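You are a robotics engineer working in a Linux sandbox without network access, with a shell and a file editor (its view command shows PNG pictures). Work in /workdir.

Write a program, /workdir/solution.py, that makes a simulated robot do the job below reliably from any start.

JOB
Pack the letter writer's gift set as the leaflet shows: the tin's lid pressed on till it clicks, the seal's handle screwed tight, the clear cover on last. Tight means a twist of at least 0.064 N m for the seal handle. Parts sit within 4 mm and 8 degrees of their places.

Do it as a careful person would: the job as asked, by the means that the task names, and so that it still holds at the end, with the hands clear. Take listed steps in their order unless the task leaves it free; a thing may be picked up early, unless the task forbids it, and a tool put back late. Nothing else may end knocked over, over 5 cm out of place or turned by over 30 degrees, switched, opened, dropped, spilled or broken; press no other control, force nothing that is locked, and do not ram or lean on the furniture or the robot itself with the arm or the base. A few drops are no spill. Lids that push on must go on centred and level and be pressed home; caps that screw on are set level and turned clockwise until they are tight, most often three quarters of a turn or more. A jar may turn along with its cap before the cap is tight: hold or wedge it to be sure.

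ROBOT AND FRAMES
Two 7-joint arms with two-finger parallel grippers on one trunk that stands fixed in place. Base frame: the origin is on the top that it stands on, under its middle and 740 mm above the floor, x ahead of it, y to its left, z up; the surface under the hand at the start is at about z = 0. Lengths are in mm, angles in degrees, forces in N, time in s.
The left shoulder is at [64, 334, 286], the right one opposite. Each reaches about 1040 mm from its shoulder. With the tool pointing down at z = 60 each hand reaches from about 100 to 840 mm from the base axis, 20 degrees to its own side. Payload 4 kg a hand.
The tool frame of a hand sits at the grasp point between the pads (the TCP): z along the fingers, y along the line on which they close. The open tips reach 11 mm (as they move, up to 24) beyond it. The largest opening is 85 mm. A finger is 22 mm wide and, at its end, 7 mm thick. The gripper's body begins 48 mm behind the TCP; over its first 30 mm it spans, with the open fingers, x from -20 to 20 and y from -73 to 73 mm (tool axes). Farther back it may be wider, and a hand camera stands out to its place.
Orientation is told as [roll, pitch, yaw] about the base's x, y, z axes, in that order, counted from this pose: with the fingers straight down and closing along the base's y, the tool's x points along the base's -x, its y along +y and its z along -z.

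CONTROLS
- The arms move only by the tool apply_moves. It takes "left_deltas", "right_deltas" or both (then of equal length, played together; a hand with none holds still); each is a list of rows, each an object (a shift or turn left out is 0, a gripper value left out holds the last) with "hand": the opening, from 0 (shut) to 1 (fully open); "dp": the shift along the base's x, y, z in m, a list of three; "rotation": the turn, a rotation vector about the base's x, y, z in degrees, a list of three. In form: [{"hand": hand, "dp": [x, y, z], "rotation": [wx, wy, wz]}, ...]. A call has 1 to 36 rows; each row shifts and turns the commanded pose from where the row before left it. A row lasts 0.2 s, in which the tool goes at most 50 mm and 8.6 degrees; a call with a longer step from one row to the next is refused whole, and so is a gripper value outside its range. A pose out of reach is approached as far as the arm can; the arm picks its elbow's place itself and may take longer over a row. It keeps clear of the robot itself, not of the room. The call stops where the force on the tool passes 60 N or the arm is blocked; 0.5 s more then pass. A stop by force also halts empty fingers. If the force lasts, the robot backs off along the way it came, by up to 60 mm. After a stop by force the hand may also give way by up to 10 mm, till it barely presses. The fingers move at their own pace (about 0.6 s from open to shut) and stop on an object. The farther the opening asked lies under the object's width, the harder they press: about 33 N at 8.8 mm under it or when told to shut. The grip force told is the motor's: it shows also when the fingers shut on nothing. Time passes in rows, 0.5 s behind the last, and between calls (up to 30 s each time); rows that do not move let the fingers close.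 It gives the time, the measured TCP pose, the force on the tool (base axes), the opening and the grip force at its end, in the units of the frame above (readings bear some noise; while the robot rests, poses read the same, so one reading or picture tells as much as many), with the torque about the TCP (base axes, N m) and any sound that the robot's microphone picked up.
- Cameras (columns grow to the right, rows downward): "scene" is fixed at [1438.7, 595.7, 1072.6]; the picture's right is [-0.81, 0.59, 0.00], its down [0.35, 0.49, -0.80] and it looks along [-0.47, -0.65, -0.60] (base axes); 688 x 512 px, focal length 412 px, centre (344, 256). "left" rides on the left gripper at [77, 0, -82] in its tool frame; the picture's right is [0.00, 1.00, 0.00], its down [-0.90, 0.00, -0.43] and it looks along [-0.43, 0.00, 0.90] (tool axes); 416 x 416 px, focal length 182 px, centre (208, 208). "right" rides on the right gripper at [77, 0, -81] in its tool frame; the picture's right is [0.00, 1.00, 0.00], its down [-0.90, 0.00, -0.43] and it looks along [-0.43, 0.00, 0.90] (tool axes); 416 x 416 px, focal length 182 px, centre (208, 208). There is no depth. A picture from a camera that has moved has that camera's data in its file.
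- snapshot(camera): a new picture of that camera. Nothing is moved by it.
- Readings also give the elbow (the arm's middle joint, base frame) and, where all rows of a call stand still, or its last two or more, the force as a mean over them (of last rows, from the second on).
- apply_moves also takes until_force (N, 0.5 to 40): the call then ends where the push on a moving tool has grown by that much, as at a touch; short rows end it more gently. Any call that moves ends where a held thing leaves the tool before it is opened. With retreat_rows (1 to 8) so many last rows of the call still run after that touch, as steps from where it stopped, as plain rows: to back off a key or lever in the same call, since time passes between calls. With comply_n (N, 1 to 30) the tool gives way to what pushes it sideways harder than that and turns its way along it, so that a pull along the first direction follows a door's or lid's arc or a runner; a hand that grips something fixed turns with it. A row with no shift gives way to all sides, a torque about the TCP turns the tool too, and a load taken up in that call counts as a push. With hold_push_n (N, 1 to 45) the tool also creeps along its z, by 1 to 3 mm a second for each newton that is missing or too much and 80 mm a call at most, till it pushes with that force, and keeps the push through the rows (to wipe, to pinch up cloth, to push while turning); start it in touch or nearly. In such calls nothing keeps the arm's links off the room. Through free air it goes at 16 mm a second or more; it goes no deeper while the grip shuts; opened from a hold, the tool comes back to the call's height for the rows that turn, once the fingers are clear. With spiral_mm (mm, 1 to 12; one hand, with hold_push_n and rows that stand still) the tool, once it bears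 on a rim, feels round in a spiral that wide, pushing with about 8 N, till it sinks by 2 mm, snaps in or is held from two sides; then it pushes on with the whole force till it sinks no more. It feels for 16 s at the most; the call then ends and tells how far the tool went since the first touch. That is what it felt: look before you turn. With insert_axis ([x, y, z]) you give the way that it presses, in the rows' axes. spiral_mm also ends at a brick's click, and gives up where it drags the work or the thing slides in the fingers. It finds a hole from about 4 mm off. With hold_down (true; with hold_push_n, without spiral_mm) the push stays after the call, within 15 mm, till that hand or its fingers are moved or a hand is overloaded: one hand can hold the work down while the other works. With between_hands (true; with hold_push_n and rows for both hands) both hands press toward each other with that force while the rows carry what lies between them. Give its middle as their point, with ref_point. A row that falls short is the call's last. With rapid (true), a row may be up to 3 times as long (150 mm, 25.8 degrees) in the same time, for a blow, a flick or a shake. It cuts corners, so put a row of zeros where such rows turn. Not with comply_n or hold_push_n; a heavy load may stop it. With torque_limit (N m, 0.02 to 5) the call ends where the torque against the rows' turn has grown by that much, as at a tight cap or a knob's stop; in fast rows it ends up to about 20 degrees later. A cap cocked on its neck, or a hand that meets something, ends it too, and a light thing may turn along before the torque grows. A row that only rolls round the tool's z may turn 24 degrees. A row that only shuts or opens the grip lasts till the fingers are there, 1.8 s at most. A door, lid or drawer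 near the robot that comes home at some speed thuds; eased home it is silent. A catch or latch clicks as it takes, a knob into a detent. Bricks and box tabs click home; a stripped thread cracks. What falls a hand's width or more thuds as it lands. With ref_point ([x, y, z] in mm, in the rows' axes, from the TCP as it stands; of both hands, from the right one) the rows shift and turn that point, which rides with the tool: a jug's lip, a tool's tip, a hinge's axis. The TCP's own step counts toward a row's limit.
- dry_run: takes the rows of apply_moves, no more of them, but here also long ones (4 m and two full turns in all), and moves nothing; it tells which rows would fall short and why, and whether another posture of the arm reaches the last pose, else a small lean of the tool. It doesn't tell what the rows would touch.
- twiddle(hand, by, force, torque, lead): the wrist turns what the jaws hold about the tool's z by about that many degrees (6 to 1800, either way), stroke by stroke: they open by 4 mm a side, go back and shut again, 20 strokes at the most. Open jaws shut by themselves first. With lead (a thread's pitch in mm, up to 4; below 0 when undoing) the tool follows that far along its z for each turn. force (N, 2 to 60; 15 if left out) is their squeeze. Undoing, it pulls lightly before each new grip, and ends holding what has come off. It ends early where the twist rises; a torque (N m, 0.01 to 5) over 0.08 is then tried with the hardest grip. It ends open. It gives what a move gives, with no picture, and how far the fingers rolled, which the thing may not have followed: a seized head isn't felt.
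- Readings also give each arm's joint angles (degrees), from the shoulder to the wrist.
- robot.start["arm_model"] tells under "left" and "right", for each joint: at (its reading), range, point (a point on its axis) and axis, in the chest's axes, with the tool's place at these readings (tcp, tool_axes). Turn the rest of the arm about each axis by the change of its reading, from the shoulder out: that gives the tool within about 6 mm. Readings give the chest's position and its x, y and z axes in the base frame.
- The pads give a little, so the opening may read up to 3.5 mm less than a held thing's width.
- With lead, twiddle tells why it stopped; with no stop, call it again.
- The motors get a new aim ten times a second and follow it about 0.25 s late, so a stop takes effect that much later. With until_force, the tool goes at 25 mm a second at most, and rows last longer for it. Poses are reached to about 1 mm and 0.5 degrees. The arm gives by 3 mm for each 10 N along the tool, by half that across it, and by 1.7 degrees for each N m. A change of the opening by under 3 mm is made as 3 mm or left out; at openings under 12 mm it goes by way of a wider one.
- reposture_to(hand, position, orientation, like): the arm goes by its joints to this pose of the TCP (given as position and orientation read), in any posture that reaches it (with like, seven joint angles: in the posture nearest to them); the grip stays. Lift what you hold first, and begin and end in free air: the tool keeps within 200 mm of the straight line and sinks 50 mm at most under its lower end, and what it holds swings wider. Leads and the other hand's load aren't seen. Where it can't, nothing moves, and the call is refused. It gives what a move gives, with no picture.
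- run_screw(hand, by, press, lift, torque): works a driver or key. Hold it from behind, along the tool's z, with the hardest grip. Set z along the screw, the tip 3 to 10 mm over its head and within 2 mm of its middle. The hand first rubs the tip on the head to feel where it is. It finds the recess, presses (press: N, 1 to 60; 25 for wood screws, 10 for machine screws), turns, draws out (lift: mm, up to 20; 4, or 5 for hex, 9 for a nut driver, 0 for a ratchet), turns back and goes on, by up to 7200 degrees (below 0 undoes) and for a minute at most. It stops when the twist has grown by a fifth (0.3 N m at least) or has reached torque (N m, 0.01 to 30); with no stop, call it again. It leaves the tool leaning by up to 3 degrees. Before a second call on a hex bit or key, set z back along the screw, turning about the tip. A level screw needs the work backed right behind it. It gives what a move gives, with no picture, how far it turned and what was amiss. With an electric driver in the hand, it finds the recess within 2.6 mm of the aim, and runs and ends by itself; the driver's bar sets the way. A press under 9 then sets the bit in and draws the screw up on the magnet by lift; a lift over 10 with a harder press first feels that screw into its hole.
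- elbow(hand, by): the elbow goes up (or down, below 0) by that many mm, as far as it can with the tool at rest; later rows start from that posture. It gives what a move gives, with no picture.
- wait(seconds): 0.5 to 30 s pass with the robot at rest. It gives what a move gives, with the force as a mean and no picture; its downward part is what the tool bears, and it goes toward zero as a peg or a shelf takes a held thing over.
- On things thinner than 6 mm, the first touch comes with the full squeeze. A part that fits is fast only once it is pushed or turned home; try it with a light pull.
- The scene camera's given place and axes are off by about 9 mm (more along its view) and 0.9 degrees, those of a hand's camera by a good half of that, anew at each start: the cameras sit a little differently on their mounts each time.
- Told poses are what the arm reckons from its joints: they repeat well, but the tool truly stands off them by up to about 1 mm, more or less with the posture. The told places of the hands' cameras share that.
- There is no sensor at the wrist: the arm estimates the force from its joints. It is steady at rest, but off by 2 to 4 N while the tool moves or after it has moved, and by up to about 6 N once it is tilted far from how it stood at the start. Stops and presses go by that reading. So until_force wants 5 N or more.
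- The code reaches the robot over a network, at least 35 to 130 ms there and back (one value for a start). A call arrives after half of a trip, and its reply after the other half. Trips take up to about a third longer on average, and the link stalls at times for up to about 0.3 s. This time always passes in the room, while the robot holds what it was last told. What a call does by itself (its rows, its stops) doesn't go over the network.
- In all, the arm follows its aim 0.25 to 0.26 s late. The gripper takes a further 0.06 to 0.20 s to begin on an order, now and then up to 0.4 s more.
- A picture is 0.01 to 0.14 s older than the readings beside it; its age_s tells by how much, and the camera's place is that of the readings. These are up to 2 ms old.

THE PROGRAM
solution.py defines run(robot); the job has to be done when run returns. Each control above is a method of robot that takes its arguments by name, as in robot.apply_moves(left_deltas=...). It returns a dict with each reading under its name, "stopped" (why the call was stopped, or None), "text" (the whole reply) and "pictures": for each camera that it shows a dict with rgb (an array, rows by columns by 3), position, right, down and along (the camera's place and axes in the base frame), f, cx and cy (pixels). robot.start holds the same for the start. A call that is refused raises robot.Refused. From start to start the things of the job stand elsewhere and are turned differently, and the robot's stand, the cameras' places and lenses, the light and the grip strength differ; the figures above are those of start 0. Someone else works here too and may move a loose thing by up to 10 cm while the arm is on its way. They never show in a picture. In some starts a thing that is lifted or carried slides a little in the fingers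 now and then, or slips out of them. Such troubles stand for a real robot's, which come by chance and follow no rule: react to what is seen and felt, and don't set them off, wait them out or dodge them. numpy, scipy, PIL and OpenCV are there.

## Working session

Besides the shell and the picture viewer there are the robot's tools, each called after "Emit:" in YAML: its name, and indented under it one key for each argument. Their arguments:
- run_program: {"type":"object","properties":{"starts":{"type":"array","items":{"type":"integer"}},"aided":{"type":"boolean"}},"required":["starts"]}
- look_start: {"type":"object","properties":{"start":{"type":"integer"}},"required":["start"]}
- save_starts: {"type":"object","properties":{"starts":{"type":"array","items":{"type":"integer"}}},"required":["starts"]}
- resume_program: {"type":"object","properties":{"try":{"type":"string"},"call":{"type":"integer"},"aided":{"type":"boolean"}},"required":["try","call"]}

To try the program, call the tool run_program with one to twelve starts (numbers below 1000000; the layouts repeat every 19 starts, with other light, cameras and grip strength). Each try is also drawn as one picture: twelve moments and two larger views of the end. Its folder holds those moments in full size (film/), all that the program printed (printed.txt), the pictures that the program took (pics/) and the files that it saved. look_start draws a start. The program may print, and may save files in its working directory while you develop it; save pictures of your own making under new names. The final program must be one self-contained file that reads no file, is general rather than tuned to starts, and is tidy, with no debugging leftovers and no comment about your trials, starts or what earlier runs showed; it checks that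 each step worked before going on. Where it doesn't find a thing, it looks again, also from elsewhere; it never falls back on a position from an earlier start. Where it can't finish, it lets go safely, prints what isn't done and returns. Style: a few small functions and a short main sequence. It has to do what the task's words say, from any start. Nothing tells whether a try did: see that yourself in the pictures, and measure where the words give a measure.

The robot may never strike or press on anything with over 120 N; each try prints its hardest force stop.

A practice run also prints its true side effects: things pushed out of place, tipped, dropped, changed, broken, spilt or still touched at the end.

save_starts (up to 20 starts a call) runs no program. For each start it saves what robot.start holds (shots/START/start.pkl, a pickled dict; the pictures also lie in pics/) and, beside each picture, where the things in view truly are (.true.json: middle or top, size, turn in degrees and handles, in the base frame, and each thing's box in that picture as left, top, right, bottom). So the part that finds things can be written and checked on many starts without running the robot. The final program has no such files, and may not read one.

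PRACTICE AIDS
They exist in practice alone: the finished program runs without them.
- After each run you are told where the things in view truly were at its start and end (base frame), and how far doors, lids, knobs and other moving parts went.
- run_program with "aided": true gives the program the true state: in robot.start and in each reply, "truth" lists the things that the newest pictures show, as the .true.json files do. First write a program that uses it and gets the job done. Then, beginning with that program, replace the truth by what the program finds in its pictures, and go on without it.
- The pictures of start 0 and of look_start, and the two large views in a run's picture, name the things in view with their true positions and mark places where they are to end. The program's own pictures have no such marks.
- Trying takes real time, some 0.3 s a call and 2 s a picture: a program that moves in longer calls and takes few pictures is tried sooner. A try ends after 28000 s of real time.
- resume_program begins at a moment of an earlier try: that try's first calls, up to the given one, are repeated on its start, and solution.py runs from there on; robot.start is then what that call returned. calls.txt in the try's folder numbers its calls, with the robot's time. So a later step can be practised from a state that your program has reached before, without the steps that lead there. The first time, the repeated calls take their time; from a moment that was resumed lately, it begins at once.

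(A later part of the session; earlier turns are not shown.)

```bash
cd /workdir/dev; cat p2_hand.py p3_view.py
```

```text
# ---------------------------------------------------------------- the hands

FULL_OPENING, CAMERA_AHEAD = 85.0, 77.0
UPPER_ARM, FOREARM, WRIST_TO_TCP = 420.8, 314.3, 309.5
BRISK, CAREFUL, CREEPING = 46.0, 22.0, 3.5      # mm in a row


class Trouble(Exception):
    """A step went wrong; the caller looks again and decides what to do."""


def tip_reach(opening):
    """How far the fingertips stand beyond the TCP."""
    return np.sqrt(57.0 ** 2 - (opening / 2 - 5.4) ** 2) - 32.4


@cache
def finger_points(opening):
    """Points on the two fingers and their links, in the tool's frame."""
    tip, inner = tip_reach(opening), opening / 2
    sections = [(tip - back, 11.0, inner, inner + thick)
                for back, thick in ((0, 7), (6, 7), (12, 7.5), (19, 9), (25, 13), (31, 17), (38, 21))]
    sections += [(tip - 48, 19.0, inner, inner + 28), (-38.0, 20.0, inner / 2, 44 + opening / 3)]
    return np.vstack([lattice(np.linspace(-x, x, 5), side * np.linspace(near, far, 3), [z])
                      for z, x, near, far in sections for side in (-1, 1)])


BODY_POINTS = np.vstack([lattice((-20, 0, 20), np.linspace(-73, 73, 11), (-48, -78)),
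                         *[ring(radius, -back, 16) for radius, back in ((38, 72), (42, 105), (47, 150),
                                                                        (48, 200), (48, 250), (50, 310))],
                         lattice((45, 60, 80, 100), (-25, 0, 25), (-68, -90, -115))])


@dataclass
class Load:
    part: Part
    width: float
    hold: np.ndarray        # the part's pose in the tool's frame
    pictured: np.ndarray    # the same, as the camera last saw it


def stepped(poses, step):
    """The way through the poses, with one pose for each row."""
    way = poses[:1]
    for start, goal in zip(poses, poses[1:]):
        turn = np.degrees(Rotation.from_matrix((inv(start) @ goal)[:3, :3]).magnitude())
        count = int(np.ceil(max(np.linalg.norm((goal - start)[:3, 3]) / (step + 2), turn / 8.2, 1)))
        way += [between(start, goal, (i + 1) / count) for i in range(count)]
    return way


class Hand:
    """One arm with its gripper and camera."""

    def __init__(self, robot, side):
        self.robot, self.side = robot, side
        model = robot.start["arm_model"][side]
        self.shoulder = np.array([*model["point"][0][:2], robot.start["chest position"][2]])
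        self.spin = -np.sign(np.dot(model["axis"][6], np.array(model["tool_axes"])[2]))
        self.home = self.from_polar(400.0, 20.0 * np.sign(self.shoulder[1]), 340.0, 0.0)
        self.mount, self.table_colour = np.zeros(6), None
        self.jaws, self.load, self.clicked = FULL_OPENING, None, False
        self.read(robot.start)
        self.aim = self.pose

    def wrist(self, pose):
        return apply(pose, [0, 0, -WRIST_TO_TCP]) - self.shoulder

    def polar(self, pose):
        """The wrist's distance and bearing from the shoulder, the height, the last joint's turn, pitch and roll."""
        wrist, (yaw, pitch, roll) = self.wrist(pose), tool_angles(pose)
        near = self.last_joint if pose is self.aim else 0.0
        turn = near + wrap(yaw - heading(wrist) - 180.0 - near)
        return np.array([np.hypot(*wrist[:2]), heading(wrist), pose[2, 3], turn, pitch, roll])

    def from_polar(self, radius, bearing, z, turn, pitch=0.0, roll=0.0):
        axes = frame(yaw=bearing + 180.0 + turn, pitch=pitch, roll=roll) @ DOWN
        wrist = apply(frame(*self.shoulder, bearing), [radius, 0, 0])
        return shifted(axes, *(wrist + WRIST_TO_TCP * axes[:3, 2])[:2], z)

    def swing(self, start, goal, bulge, step):
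        """Poses that take the wrist round the shoulder, farther out by bulge halfway."""
        first, last = self.polar(start), self.polar(goal)

        def poses(count):
            return [self.from_polar(*(first + share * (last - first) + np.sin(np.pi * share) * bulge * np.eye(6)[0]))
                    for share in np.linspace(0, 1, count + 1)]
        return poses(int(np.ceil(8 * max(np.max([gap(a, b) for a, b in itertools.pairwise(poses(8))]) / step,
                                         np.linalg.norm((last - first)[3:] + [(last - first)[1], 0, 0]) / 64, 0.1))))

    def reaches(self, pose):
        """Whether the arm gets to a pose, and keeps off the camera mast."""
        wrist = self.wrist(pose)
        along = np.clip(-self.shoulder[:2] @ wrist[:2] / (wrist[:2] @ wrist[:2]), 0, 1)
        return (245 < np.linalg.norm(wrist) < 725 and np.hypot(*wrist[:2]) > 150
                and np.hypot(*(self.shoulder + along * wrist)[:2]) > 95)

    def strain(self, pose):
        """How awkward a tool pose is for the arm; infinite where it can't be had."""
        wrist, turn = self.wrist(pose), abs(self.polar(pose)[3])
        if turn > 155 or not self.reaches(pose):
            return np.inf
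        reach, inward = np.linalg.norm(wrist), max(-unit(wrist[:2]) @ pose[:2, 2], 0)
        return (turn / 100) ** 4 + (max(reach - 600, 0) / 70) ** 2 + (max(340 - reach, 0) / 60) ** 2 + 12 * inward ** 4

    def hull(self, pose, opening):
        """Points on the fingers, the gripper's body and the forearm."""
        wrist = self.wrist(pose)
        reach = np.linalg.norm(wrist)
        bend = np.arccos(np.clip((FOREARM ** 2 + reach ** 2 - UPPER_ARM ** 2) / (2 * FOREARM * reach), -1, 1))
        rise = bend - np.arcsin(wrist[2] / reach)
        to_elbow = np.r_[-np.cos(rise) * unit(wrist[:2]), np.sin(rise)]
        forearm = [self.shoulder + wrist + length * to_elbow + ring(55, -40, 8) for length in (60, 130, 200)]
        return np.vstack([apply(pose, finger_points(round(opening))), apply(pose, BODY_POINTS) - [0, 0, 5], *forearm])

    def read(self, reply):
        roll, pitch, yaw = reply[f"{self.side}_orientation"]
        self.pose = frame(*reply[f"{self.side}_position"], yaw, pitch, roll) @ DOWN
        self.opening = reply[f"{self.side}_opening"]
        self.last_joint = self.spin * reply[f"{self.side}_joint angles"][6]

    def call(self, control, **arguments):
        """Uses a control that moves the arm, and follows the hand and its load; returns the reply."""
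        try:
            reply = getattr(self.robot, control)(**arguments)
        except self.robot.Refused as refusal:
            raise Trouble(f"the {self.side} hand refused: {refusal}") from refusal
        self.read(reply)
        self.clicked |= any(sound in reply["text"].partition("heard")[2] for sound in ("snap", "click"))
        if reply["stopped"] or np.linalg.norm((self.pose - self.aim)[:3, 3]) > 15:
            self.aim = self.pose
        if self.load:
            self.load.part.pose = self.pose @ self.load.hold
            if self.opening < self.load.width - 6 or "left the tool" in reply["text"]:
                self.load.part.lose()
                self.load = None
                raise Trouble("it slipped out of the fingers")
        return reply

    def rows(self, way):
        """Rows along the way, in whole tenths so that no rounding error adds up."""
        rows, position, axes = [], way[0][:3, 3], Rotation.from_matrix(way[0][:3, :3])
        for pose in way[1:]:
            shift = np.round(pose[:3, 3] - position, 1)
            turn = np.round((Rotation.from_matrix(pose[:3, :3]) * axes.inv()).as_rotvec(degrees=True), 1)
            position, axes = position + shift, Rotation.from_rotvec(turn, degrees=True) * axes
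            rows.append({"hand": self.jaws / FULL_OPENING, "dp": (shift / 1000).tolist(), "rotation": turn.tolist()})
        return {f"{self.side}_deltas": rows}

    def play(self, poses, step=BRISK, **options):
        """Moves through the poses; returns why it stopped, or None."""
        way = stepped([self.aim, *poses], step)
        for first in range(0, len(way) - 1, 36):
            piece = way[first:first + 37]
            self.aim = piece[-1]
            stopped = self.call("apply_moves", **self.rows(piece), **options)["stopped"]
            if stopped:
                return stopped
        return None

    def move(self, *poses):
        """Moves through free air, and makes sure of getting there."""
        for way in (poses, poses[-1:], poses[-1:]):
            stopped = self.play(way, CAREFUL if self.load else BRISK)
            miss = np.linalg.norm((self.pose - poses[-1])[:3, 3])
            if stopped or miss > 15:
                break
            if miss < 2.5:
                self.aim = between(self.aim, self.pose, 0.4)
                return
        self.aim = self.pose
        raise Trouble(f"the {self.side} hand did not get there ({stopped or 'it fell short'})")

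    def feel(self, pose):
        """Creeps to a pose, or until it touches; returns how far over it the tool stays."""
        self.play([pose], CREEPING, until_force=7.0)
        self.aim = at_height(self.pose, self.aim[2, 3])
        return self.pose[2, 3] - pose[2, 3]

    def grip(self, opening):
        self.jaws = float(np.clip(opening, 0.0, FULL_OPENING))
        self.play([self.aim])

    def can_follow(self, poses):
        way = [self.aim, *poses[::-len(poses) // 35][::-1]]
        try:
            return "every row is in reach" in self.robot.dry_run(**self.rows(way))["text"]
        except self.robot.Refused:
            return False

    def look(self):
        return View(self.robot.snapshot(camera=self.side)["pictures"][self.side], self)


# ---------------------------------------------------------------- pictures

class View:
    """A picture of a hand's camera, with the camera's place corrected by the hand's calibration."""

    def __init__(self, picture, hand):
        self.hand, self.tool, self.opening = hand, hand.pose, hand.opening
        self.told = np.eye(4)
        self.told[:3] = np.array([picture[key] for key in ("right", "down", "along", "position")]).T
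        self.focal, self.centre = picture["f"], np.array([picture["cx"], picture["cy"]]) - 0.5
        self.rgb = cv2.GaussianBlur(np.asarray(picture["rgb"], np.float32), (0, 0), 0.7)
        self.calibrate(hand.mount)

    def calibrate(self, mount):
        self.camera = nudged(self.told, mount)
        self.eye = self.camera[:3, 3]

    def project(self, points):
        local = (points - self.eye) @ self.camera[:3, :3]
        return self.centre + self.focal * local[..., :2] / np.maximum(local[..., 2:], 1.0)

    def ground(self, pixels, z=0.0):
        """Where the rays through the pixels meet the level z."""
        slope = (np.asarray(pixels, float) - self.centre) / self.focal
        rays = np.concatenate([slope, np.ones_like(slope[..., :1])], -1) @ self.camera[:3, :3].T
        return self.eye + rays * (z - self.eye[2]) / np.minimum(rays[..., 2:], -1e-3)

    def mask(self, solids, grow=0):
        """The pixels that convex solids cover."""
        mask = np.zeros(self.rgb.shape[:2], np.uint8)
        for solid in solids:
            pixels = self.project(solid[(solid - self.eye) @ self.camera[:3, 2] > 15])
            if len(pixels) > 2:
                cv2.fillConvexPoly(mask, cv2.convexHull(np.round(pixels * 8).astype(np.int32)), 1, shift=3)
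        return grown(mask, grow)

    @cached_property
    def free(self):
        """The pixels that the hand's own gripper does not hide."""
        points = apply(self.tool, finger_points(round(self.opening))).reshape(-1, 2, 15, 3)
        hidden = self.mask(points[first:first + 2, side].reshape(-1, 3)
                           for side in (0, 1) for first in range(len(points) - 1))
        hidden[320:] = hidden[0] = hidden[:, [0, -1]] = True
        return ~grown(hidden, 2)

    @cached_property
    def hsv(self):
        """Hue, saturation and value, evened out so that the table has TABLE_COLOUR everywhere."""
        ratio = (self.rgb + 4) / (self.hand.table_colour + 4)
        cast = np.ptp(ratio, axis=2) / ratio.mean(2)
        is_table = (np.exp(-(cast / 0.05) ** 2) * (ratio.mean(2) > 0.5) * self.free)[..., None]
        near = cv2.GaussianBlur(np.dstack([ratio * is_table, is_table]).astype(np.float32), (0, 0), 22) + 0.02
        evened = ratio * near[..., 3:] / near[..., :3] * TABLE_COLOUR
        return cv2.cvtColor(evened.astype(np.float32), cv2.COLOR_RGB2HSV)

    def coloured(self, *names):
        hue, saturation, value = np.moveaxis(self.hsv, 2, 0)
        return np.any([((hue - h0) % 360 <= h1 - h0) & (s0 <= saturation) & (saturation <= s1) & (v0 <= value) & (value <= v1)
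                       for h0, h1, s0, s1, v0, v1 in map(COLOURS.get, names)], axis=0)


def grown(mask, pixels):
    """The mask made wider, or narrower for a count below zero."""
    kernel = cv2.getStructuringElement(cv2.MORPH_ELLIPSE, (2 * abs(pixels) + 1,) * 2)
    return (cv2.dilate if pixels > 0 else cv2.erode)(mask.astype(np.uint8), kernel) > 0


def sample(image, pixels, mode=cv2.INTER_LINEAR):
    pixels = np.clip(pixels, -1e4, 1e4).astype(np.float32)
    if pixels.ndim == 2:
        return sample(image, pixels[None], mode)[0]
    return cv2.remap(image, pixels[..., 0], pixels[..., 1], mode)


def within(mask, pixels):
    return sample(mask.view(np.uint8), pixels, cv2.INTER_NEAREST) > 0


def find_steps(image, pixels, normals, reach, level):
    """Looks along each normal for the steepest rise in level(colours); returns its pixel and its strength."""
    along = np.arange(-reach - 1.0, reach + 1.01, 0.25)
    profile = level(sample(image, pixels[:, None] + along[:, None] * normals[:, None], cv2.INTER_CUBIC))
    response, along = profile[:, 4:] - profile[:, :-4], along[2:-2]
    best = response.argmax(1)
    inner = np.clip(best, 2, len(along) - 3)
    before, peak, after = (response[np.arange(len(best)), inner + k] for k in (-2, 0, 2))
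    offset = along[inner] + 0.25 * (before - after) / np.minimum(before - 2 * peak + after, -1e-3)
    return pixels + np.clip(offset, -reach, reach)[:, None] * normals, np.where(best == inner, peak, 0.0)


def contrast(colours):
    """The greatest difference so far from the colour at which each row begins."""
    return np.maximum.accumulate(np.linalg.norm(colours - colours[:, :1], axis=2), axis=1)


def rectangle_rim(x, y, length, width, spacing=5.0):
    """Points on a level rectangle's sides with their outward normals."""
    rims = []
    for axis, sign in itertools.product((0, 1), (-1, 1)):
        half, across = (length / 2, width / 2)[axis], (width / 2, length / 2)[axis] - 2.5
        rim = np.zeros((int(2 * across / spacing) + 1, 4))
        rim[:, axis], rim[:, 1 - axis], rim[:, 2 + axis] = sign * half, np.linspace(-across, across, len(rim)), sign
        rims.append(rim + [x, y, 0, 0])
    return np.vstack(rims)


def tray_rims():
    """Points on the edges of the tray's top, with normals that point onto the bright top."""
    circle = ring(1.0, 0)[:, :2]
    rims = np.vstack([rectangle_rim(0, 0, *TRAY_SIZE) * [1, 1, -1, -1], rectangle_rim(*DIE_POCKET, 25.8, 25.8),
                      *[rectangle_rim(*pocket, 31.7, 31.7) for pocket in BOTTLE_POCKETS],
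                      *[rectangle_rim(*pocket, 71.8, 16.8) for pocket in STICK_POCKETS],
                      np.c_[TIN_POCKET + 19.7 * circle, circle]])
    return np.c_[rims[:, :2], np.full(len(rims), TRAY_TOP)], np.c_[rims[:, 2:], np.zeros(len(rims))]


RIM_POINTS, RIM_NORMALS = tray_rims()


def match_rims(view, free, tray, reach):
    """Pairs points of the tray's rims with the edges that a picture shows."""
    pixels = view.project(apply(tray, RIM_POINTS))
    along = view.project(apply(tray, RIM_POINTS + 0.1 * np.cross([0, 0, 1], RIM_NORMALS))) - pixels
    onto = view.project(apply(tray, RIM_POINTS + 0.1 * RIM_NORMALS)) - pixels
    normals = unit(along[:, ::-1] * [1, -1])
    normals *= np.sign((normals * onto).sum(1, keepdims=True))
    found, strength = find_steps(view.rgb, pixels, normals, reach, lambda colours: colours.mean(2))
    good = (strength > 5) & within(free, pixels)
    return RIM_POINTS[good], found[good], normals[good]


def level_change(x, y, yaw):
    return np.array([x, y, 0, 0, 0, yaw])


def fit_tray(views, tray, reaches, mount=None, hiding=()):
    """Fits the tray's pose, and the camera's mount if one is given; also tells what share of the rims fits."""
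    def misses(unknown):
        moved = nudged(tray, level_change(*unknown[:3]))
        if mount is not None:
            for view in views:
                view.calibrate(unknown[3:])
        return np.concatenate([((view.project(apply(moved, points)) - found) * normals).sum(1)
                               for view, (points, found, normals) in zip(views, matches)])

    unknown = np.zeros(3) if mount is None else np.r_[np.zeros(3), mount]
    stiffness = [0.3, 0.3, 3.0] if mount is None else [0.1, 0.1, 0.3, 0.4, 0.4, 0.4, 3.0, 3.0, 3.0]
    frees = [view.free & ~view.mask(hiding, 1) for view in views]
    for reach in reaches:
        moved = nudged(tray, level_change(*unknown[:3]))
        matches = [match_rims(view, free, moved, reach) for view, free in zip(views, frees)]
        unknown, miss = solve(misses, unknown, reach / 5, stiffness)
    shown = sum(within(free, view.project(apply(moved, RIM_POINTS))).sum() for view, free in zip(views, frees))
    return nudged(tray, level_change(*unknown[:3])), unknown[3:], np.sum(np.abs(miss) < 0.6) / max(shown, 80)


def tray_pattern(scale):
    """The tray's top as seen from above: bright, with dark pockets."""
    pattern = np.zeros((170, 250), np.float32)
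    pattern[10:160, 10:240] = 1
    pockets = [(p, 32, 32) for p in BOTTLE_POCKETS] + [(p, 72, 17) for p in STICK_POCKETS] + [(DIE_POCKET, 26, 26)]
    for (x, y), length, width in pockets:
        pattern[int(85 + x - length / 2):int(85 + x + length / 2), int(125 + y - width / 2):int(125 + y + width / 2)] = 0
    for (x, y), radius in ((TIN_POCKET, 20), (POST, 14)):
        cv2.circle(pattern, (int(125 + y), int(85 + x)), radius, 0, -1)
    return cv2.resize(pattern, None, fx=1 / scale, fy=1 / scale, interpolation=cv2.INTER_AREA)


def search_tray(view, scale=3.0):
    """The pose of the best match for the tray anywhere in a picture."""
    pattern, grey, finds = tray_pattern(scale), view.rgb.mean(2), []
    span = np.arange(-480, 480, scale)
    plane = lattice(span, span, [TRAY_TOP]).reshape(len(span), len(span), 3)
    for yaw in range(0, 360, 4):
        points = apply(frame(*view.ground([208, 150])[:2], 0, yaw), plane)
        top = sample(grey, view.project(points))
        likeness = cv2.matchTemplate(np.where(top > 0, top, 100).astype(np.float32), pattern, cv2.TM_CCOEFF_NORMED)
        row, column = np.unravel_index(likeness.argmax(), likeness.shape)
        middle = points[row + pattern.shape[0] // 2, column + pattern.shape[1] // 2]
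        finds.append((likeness[row, column], frame(*middle[:2], 0, yaw)))
    return max(finds, key=lambda find: find[0])[1]


def table_colour(views, tray):
    """The colour that a camera gives to the table round the tray."""
    rim = rectangle_rim(0, 0, TRAY_SIZE[0] + 70, TRAY_SIZE[1] + 70)[:, :2]
    pixels = [view.project(apply(tray, np.c_[rim, np.zeros(len(rim))])) for view in views]
    colours = np.vstack([sample(view.rgb, spots)[within(view.free, spots)] for view, spots in zip(views, pixels)])
    brightness = colours.mean(1, keepdims=True)
    return np.median(colours / brightness, axis=0) * np.median(brightness)


def find_leaflet(views, tray):
    """The leaflet's pose: paper, which is paler than the table, within its edges and none beyond them."""
    width, height = LEAFLET_SIZE
    along, up = np.linspace(-0.48, 0.48, 30) * width, np.linspace(0.03, 0.6, 12) * height
    inside = np.vstack([lattice([0], along, [5]), lattice([0], (5 - width / 2, width / 2 - 5), up)])
    outside = np.vstack([lattice([5], along, [-5]), lattice([0], (-5 - width / 2, width / 2 + 5), up)])
    best = np.array([-140.0, 0.0, 0.0])
    for steps in ((8, 8, 2.5), (2, 1, 0.7)):
        trials = best + lattice(np.arange(-8, 9), np.arange(-18, 19), np.arange(-6, 7)) * steps
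        poses = [tray @ frame(x, y, 0, yaw, -LEAFLET_LEAN) for x, y, yaw in trials]
        inner, outer = (np.array([apply(pose, points) for pose in poses]) for points in (inside, outside))
        score = np.zeros(len(poses))
        for view in views:
            pale = np.clip((0.26 - view.hsv[..., 1]) / 0.06, 0, 1)
            a, b = view.project(inner), view.project(outer)
            score += ((sample(pale, a) - sample(pale, b)) * within(view.free, a) * within(view.free, b)).sum(1)
        best = trials[score.argmax()]
    return poses[score.argmax()]
```

```bash
cd /workdir/dev; cat p4_parts.py
```

```text
# ---------------------------------------------------------------- the parts in pictures

LIKE_ENOUGH = 0.55

# How stiffly a fit holds the shifts along and the turns about the base's axes.
RESTING = np.array([0.02, 0.02, 50, 50, 50, 0.02])
FALLEN = np.array([0.05, 0.05, 0.1, 0.06, 0.06, 0.02])
GRIPPED = np.array([50, 50, 0.05, 50, 50, 0.3])


class Sight:
    """What one view can tell about one part, without what the given solids hide or what is sunk in a pocket."""

    def __init__(self, view, part, hiding=(), sunk=0.0):
        self.view, self.part = view, part
        self.solids = [np.maximum(solid, [-np.inf, -np.inf, sunk]) for solid in part.shape.solids]
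        self.free = view.free & ~view.mask(hiding, 2)
        self.own, self.marks = view.coloured(*part.marks, *part.colours), view.coloured(*part.marks)
        self.evidence = np.where(self.own, 1.0, np.where(view.coloured("table"), 0.0, 0.45)).astype(np.float32)

    def silhouette(self, pose):
        shape = self.part.shape
        mask = self.view.mask(apply(pose, solid) for solid in self.solids)
        if shape.hole:
            facing = shape.size[2] * (apply(inv(pose), self.view.eye)[2] > 0)
            mask &= ~self.view.mask([apply(pose, ring(shape.hole, facing))])
        return mask

    def shown(self, pose):
        """The share of the part that would be in view."""
        return within(self.free, self.view.project(apply(pose, np.vstack(self.solids)))).mean()

    def likeness(self, pose, spill=1.5):
        """Near 1 if the part's colours fill its silhouette and end at its outline."""
        mask = self.silhouette(pose)
        inside, around = grown(mask, -1) & self.free, grown(mask, 4) & ~grown(mask, 1) & self.free
        if inside.sum() < 12 or not around.any():
            return 0.0
        lack = max(0.12 - self.marks[inside].mean(), 0.0) * (is_upright(pose) or self.part.shape is not TIN)
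        return self.evidence[inside].mean() - spill * self.own[around].mean() - 5 * lack

    def edges(self, pose, reach):
        """Pairs points of the part's outline with the steps that the picture shows near them."""
        points, normals = map(np.vstack, zip(*[outline(self.view, solid, pose) for solid in self.solids]))
        pixels = self.view.project(apply(pose, points))
        if reach > 2:
            found, strength = find_steps(cv2.blur(self.evidence, (3, 3)), pixels, -normals, reach, lambda own: 50 * own)
        else:
            found, strength = find_steps(self.view.rgb, pixels, -normals, reach, contrast)
        good = (strength > 5) & within(self.free, pixels) & ~within(self.silhouette(pose), pixels + 2 * normals)
        return points[good], found[good], normals[good]

    def blobs(self):
        """The middle of each patch of the part's colours, with its area."""
        for mask in (self.own, self.marks) if self.part.colours else (self.own,):
            patches = grown(grown(mask & self.free, 1), -1).astype(np.uint8)
            _, _, sizes, middles = cv2.connectedComponentsWithStats(patches)
            yield from ((middle, area) for middle, area in zip(middles[1:], sizes[1:, cv2.CC_STAT_AREA]) if area > 25)


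def outline(view, solid, pose, count=64):
    """Points of a convex solid that lie on its outline, with their outward normals in the picture."""
    pixels = view.project(apply(pose, solid))
    order = cv2.convexHull(pixels.astype(np.float32), returnPoints=False)[:, 0]
    order = np.r_[order, order[0]]
    sides = np.diff(pixels[order], axis=0)
    ends = np.r_[0, np.cumsum(np.linalg.norm(sides, axis=1))]
    along = np.arange(0.5, ends[-1], max(ends[-1] / count, 1.5))
    points = np.column_stack([np.interp(along, ends, column) for column in solid[order].T])
    return points, unit(sides[np.searchsorted(ends, along) - 1][:, ::-1] * [1, -1])


def fit_part(sights, pose, stiffness, reaches=(6, 3, 2, 1.5)):
    """The pose near the given one whose outline best matches the pictures."""
    pivot = frame(*sights[0].part.middle(pose))

    def changed(change):
        return nudged(pivot, change) @ inv(pivot) @ pose

    def misses(change):
        moved = changed(change)
        return np.concatenate([((sight.view.project(apply(moved, points)) - found) * normals).sum(1) + change[6]
                               for sight, (points, found, normals) in zip(sights, matches)])

    change = np.zeros(7)    # shift, turn, and by how many pixels the part looks swollen
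    for reach in reaches:
        matches = [sight.edges(changed(change), reach) for sight in sights]
        change, _ = solve(misses, change * [1, 1, 1, 1, 1, 1, 0], reach / 2.5, np.r_[stiffness, 1.0])
    return changed(change)


def resting_poses(part, view, pixel, level):
    """Poses, upright and lying, that put the part on a level where a pixel shows it."""
    shape = part.shape
    attitudes = [frame(yaw=yaw) for yaw in range(0, 360 // shape.turns if shape.turns else 1, 10)]
    if shape is HANDLE or shape.waist and part.last_seen is not None:
        attitudes += [frame(yaw=yaw, pitch=84 if shape is HANDLE else 90) for yaw in range(0, 360, 15)]
    for attitude in attitudes:
        attitude[2, 3] = level - np.vstack(part.solids(attitude))[:, 2].min()
        bulk = apply(attitude, np.vstack(shape.solids).mean(0))
        yield shifted(attitude, *(view.ground(pixel, bulk[2]) - bulk))


def is_upright(pose):
    return tilt(pose) < 30


def judge(sights, pose, stiffness):
    """Fits a pose to the sights that show it; gives (likeness, pose), favouring the upright."""
    sights = [sight for sight in sights if sight.shown(pose) > 0.6]
    if not sights:
        return 0.0, pose
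    pose = fit_part(sights, pose, stiffness)
    unusual = not is_upright(pose) and sights[0].part.shape is not HANDLE
    return np.mean([sight.likeness(pose) * (sight.shown(pose) > 0.5) for sight in sights]) - 0.08 * unusual, pose


def candidates(bench, sights, on_tray):
    """Poses that explain patches of the part's colours, as (likeness, pose)."""
    part, stiffness = sights[0].part, FALLEN if on_tray and len(sights) > 1 else RESTING
    finds = [] if part.pose is None else [judge(sights, part.pose, stiffness)]
    for sight in sights:
        for pixel, area in sight.blobs():
            spot = sight.view.ground(pixel, 20.0)
            local = apply(inv(bench.tray), spot)[:2]
            if np.any(local != np.clip(local, *WORK_AREA)) or (on_tray and bench.beside_tray(spot) > 25):
                continue
            poses = [pose for level in ((POCKET_FLOOR, TRAY_TOP, 28) if on_tray else (0,))
                     for pose in resting_poses(part, sight.view, pixel, level)]
            if not 0.12 < area / max(sight.silhouette(poses[0]).sum(), 1) < 4:
                continue
            if len(sights) > 1 and any(gap(poses[0], pose) < 8 and likeness > 0.8 for likeness, pose in finds):
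                continue
            for upright in (True, False):
                ranked = sorted((pose for pose in poses if is_upright(pose) == upright), key=sight.likeness)
                finds += [judge(sights, pose, stiffness) for pose in ranked[-2:] if sight.likeness(pose) > 0.2]
    return finds


def hiding(bench, part, on_tray=False):
    """The solids whose pixels say nothing about a part."""
    others = [other for other in bench.known() if other is not part and not (on_tray and other in bench.beneath(part))]
    return [*bench.fixtures(), bench.post_solid(), *[bench.tray_solid()] * (not on_tray),
            *[solid for other in others for solid in other.solids()]]


def find_parts(bench, parts, views, on_tray=False):
    """Gives each of the parts the best pose that no better match takes; the cover first, as it hides others."""
    for group in ([part for part in parts if part.shape is COVER], [part for part in parts if part.shape is not COVER]):
        finds = [(likeness, part, pose) for part in group for likeness, pose in
                 candidates(bench, [Sight(view, part, hiding(bench, part, on_tray)) for view in views], on_tray)]
        for part in group:
            part.lose()
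        for likeness, part, pose in sorted(finds, key=lambda find: -find[0]):
            taken = any(other.pose is not None and np.linalg.norm(other.middle() - part.middle(pose)) < 20
                        for other in group)
            if likeness > LIKE_ENOUGH and part.pose is None and not taken:
                part.pose = pose
```

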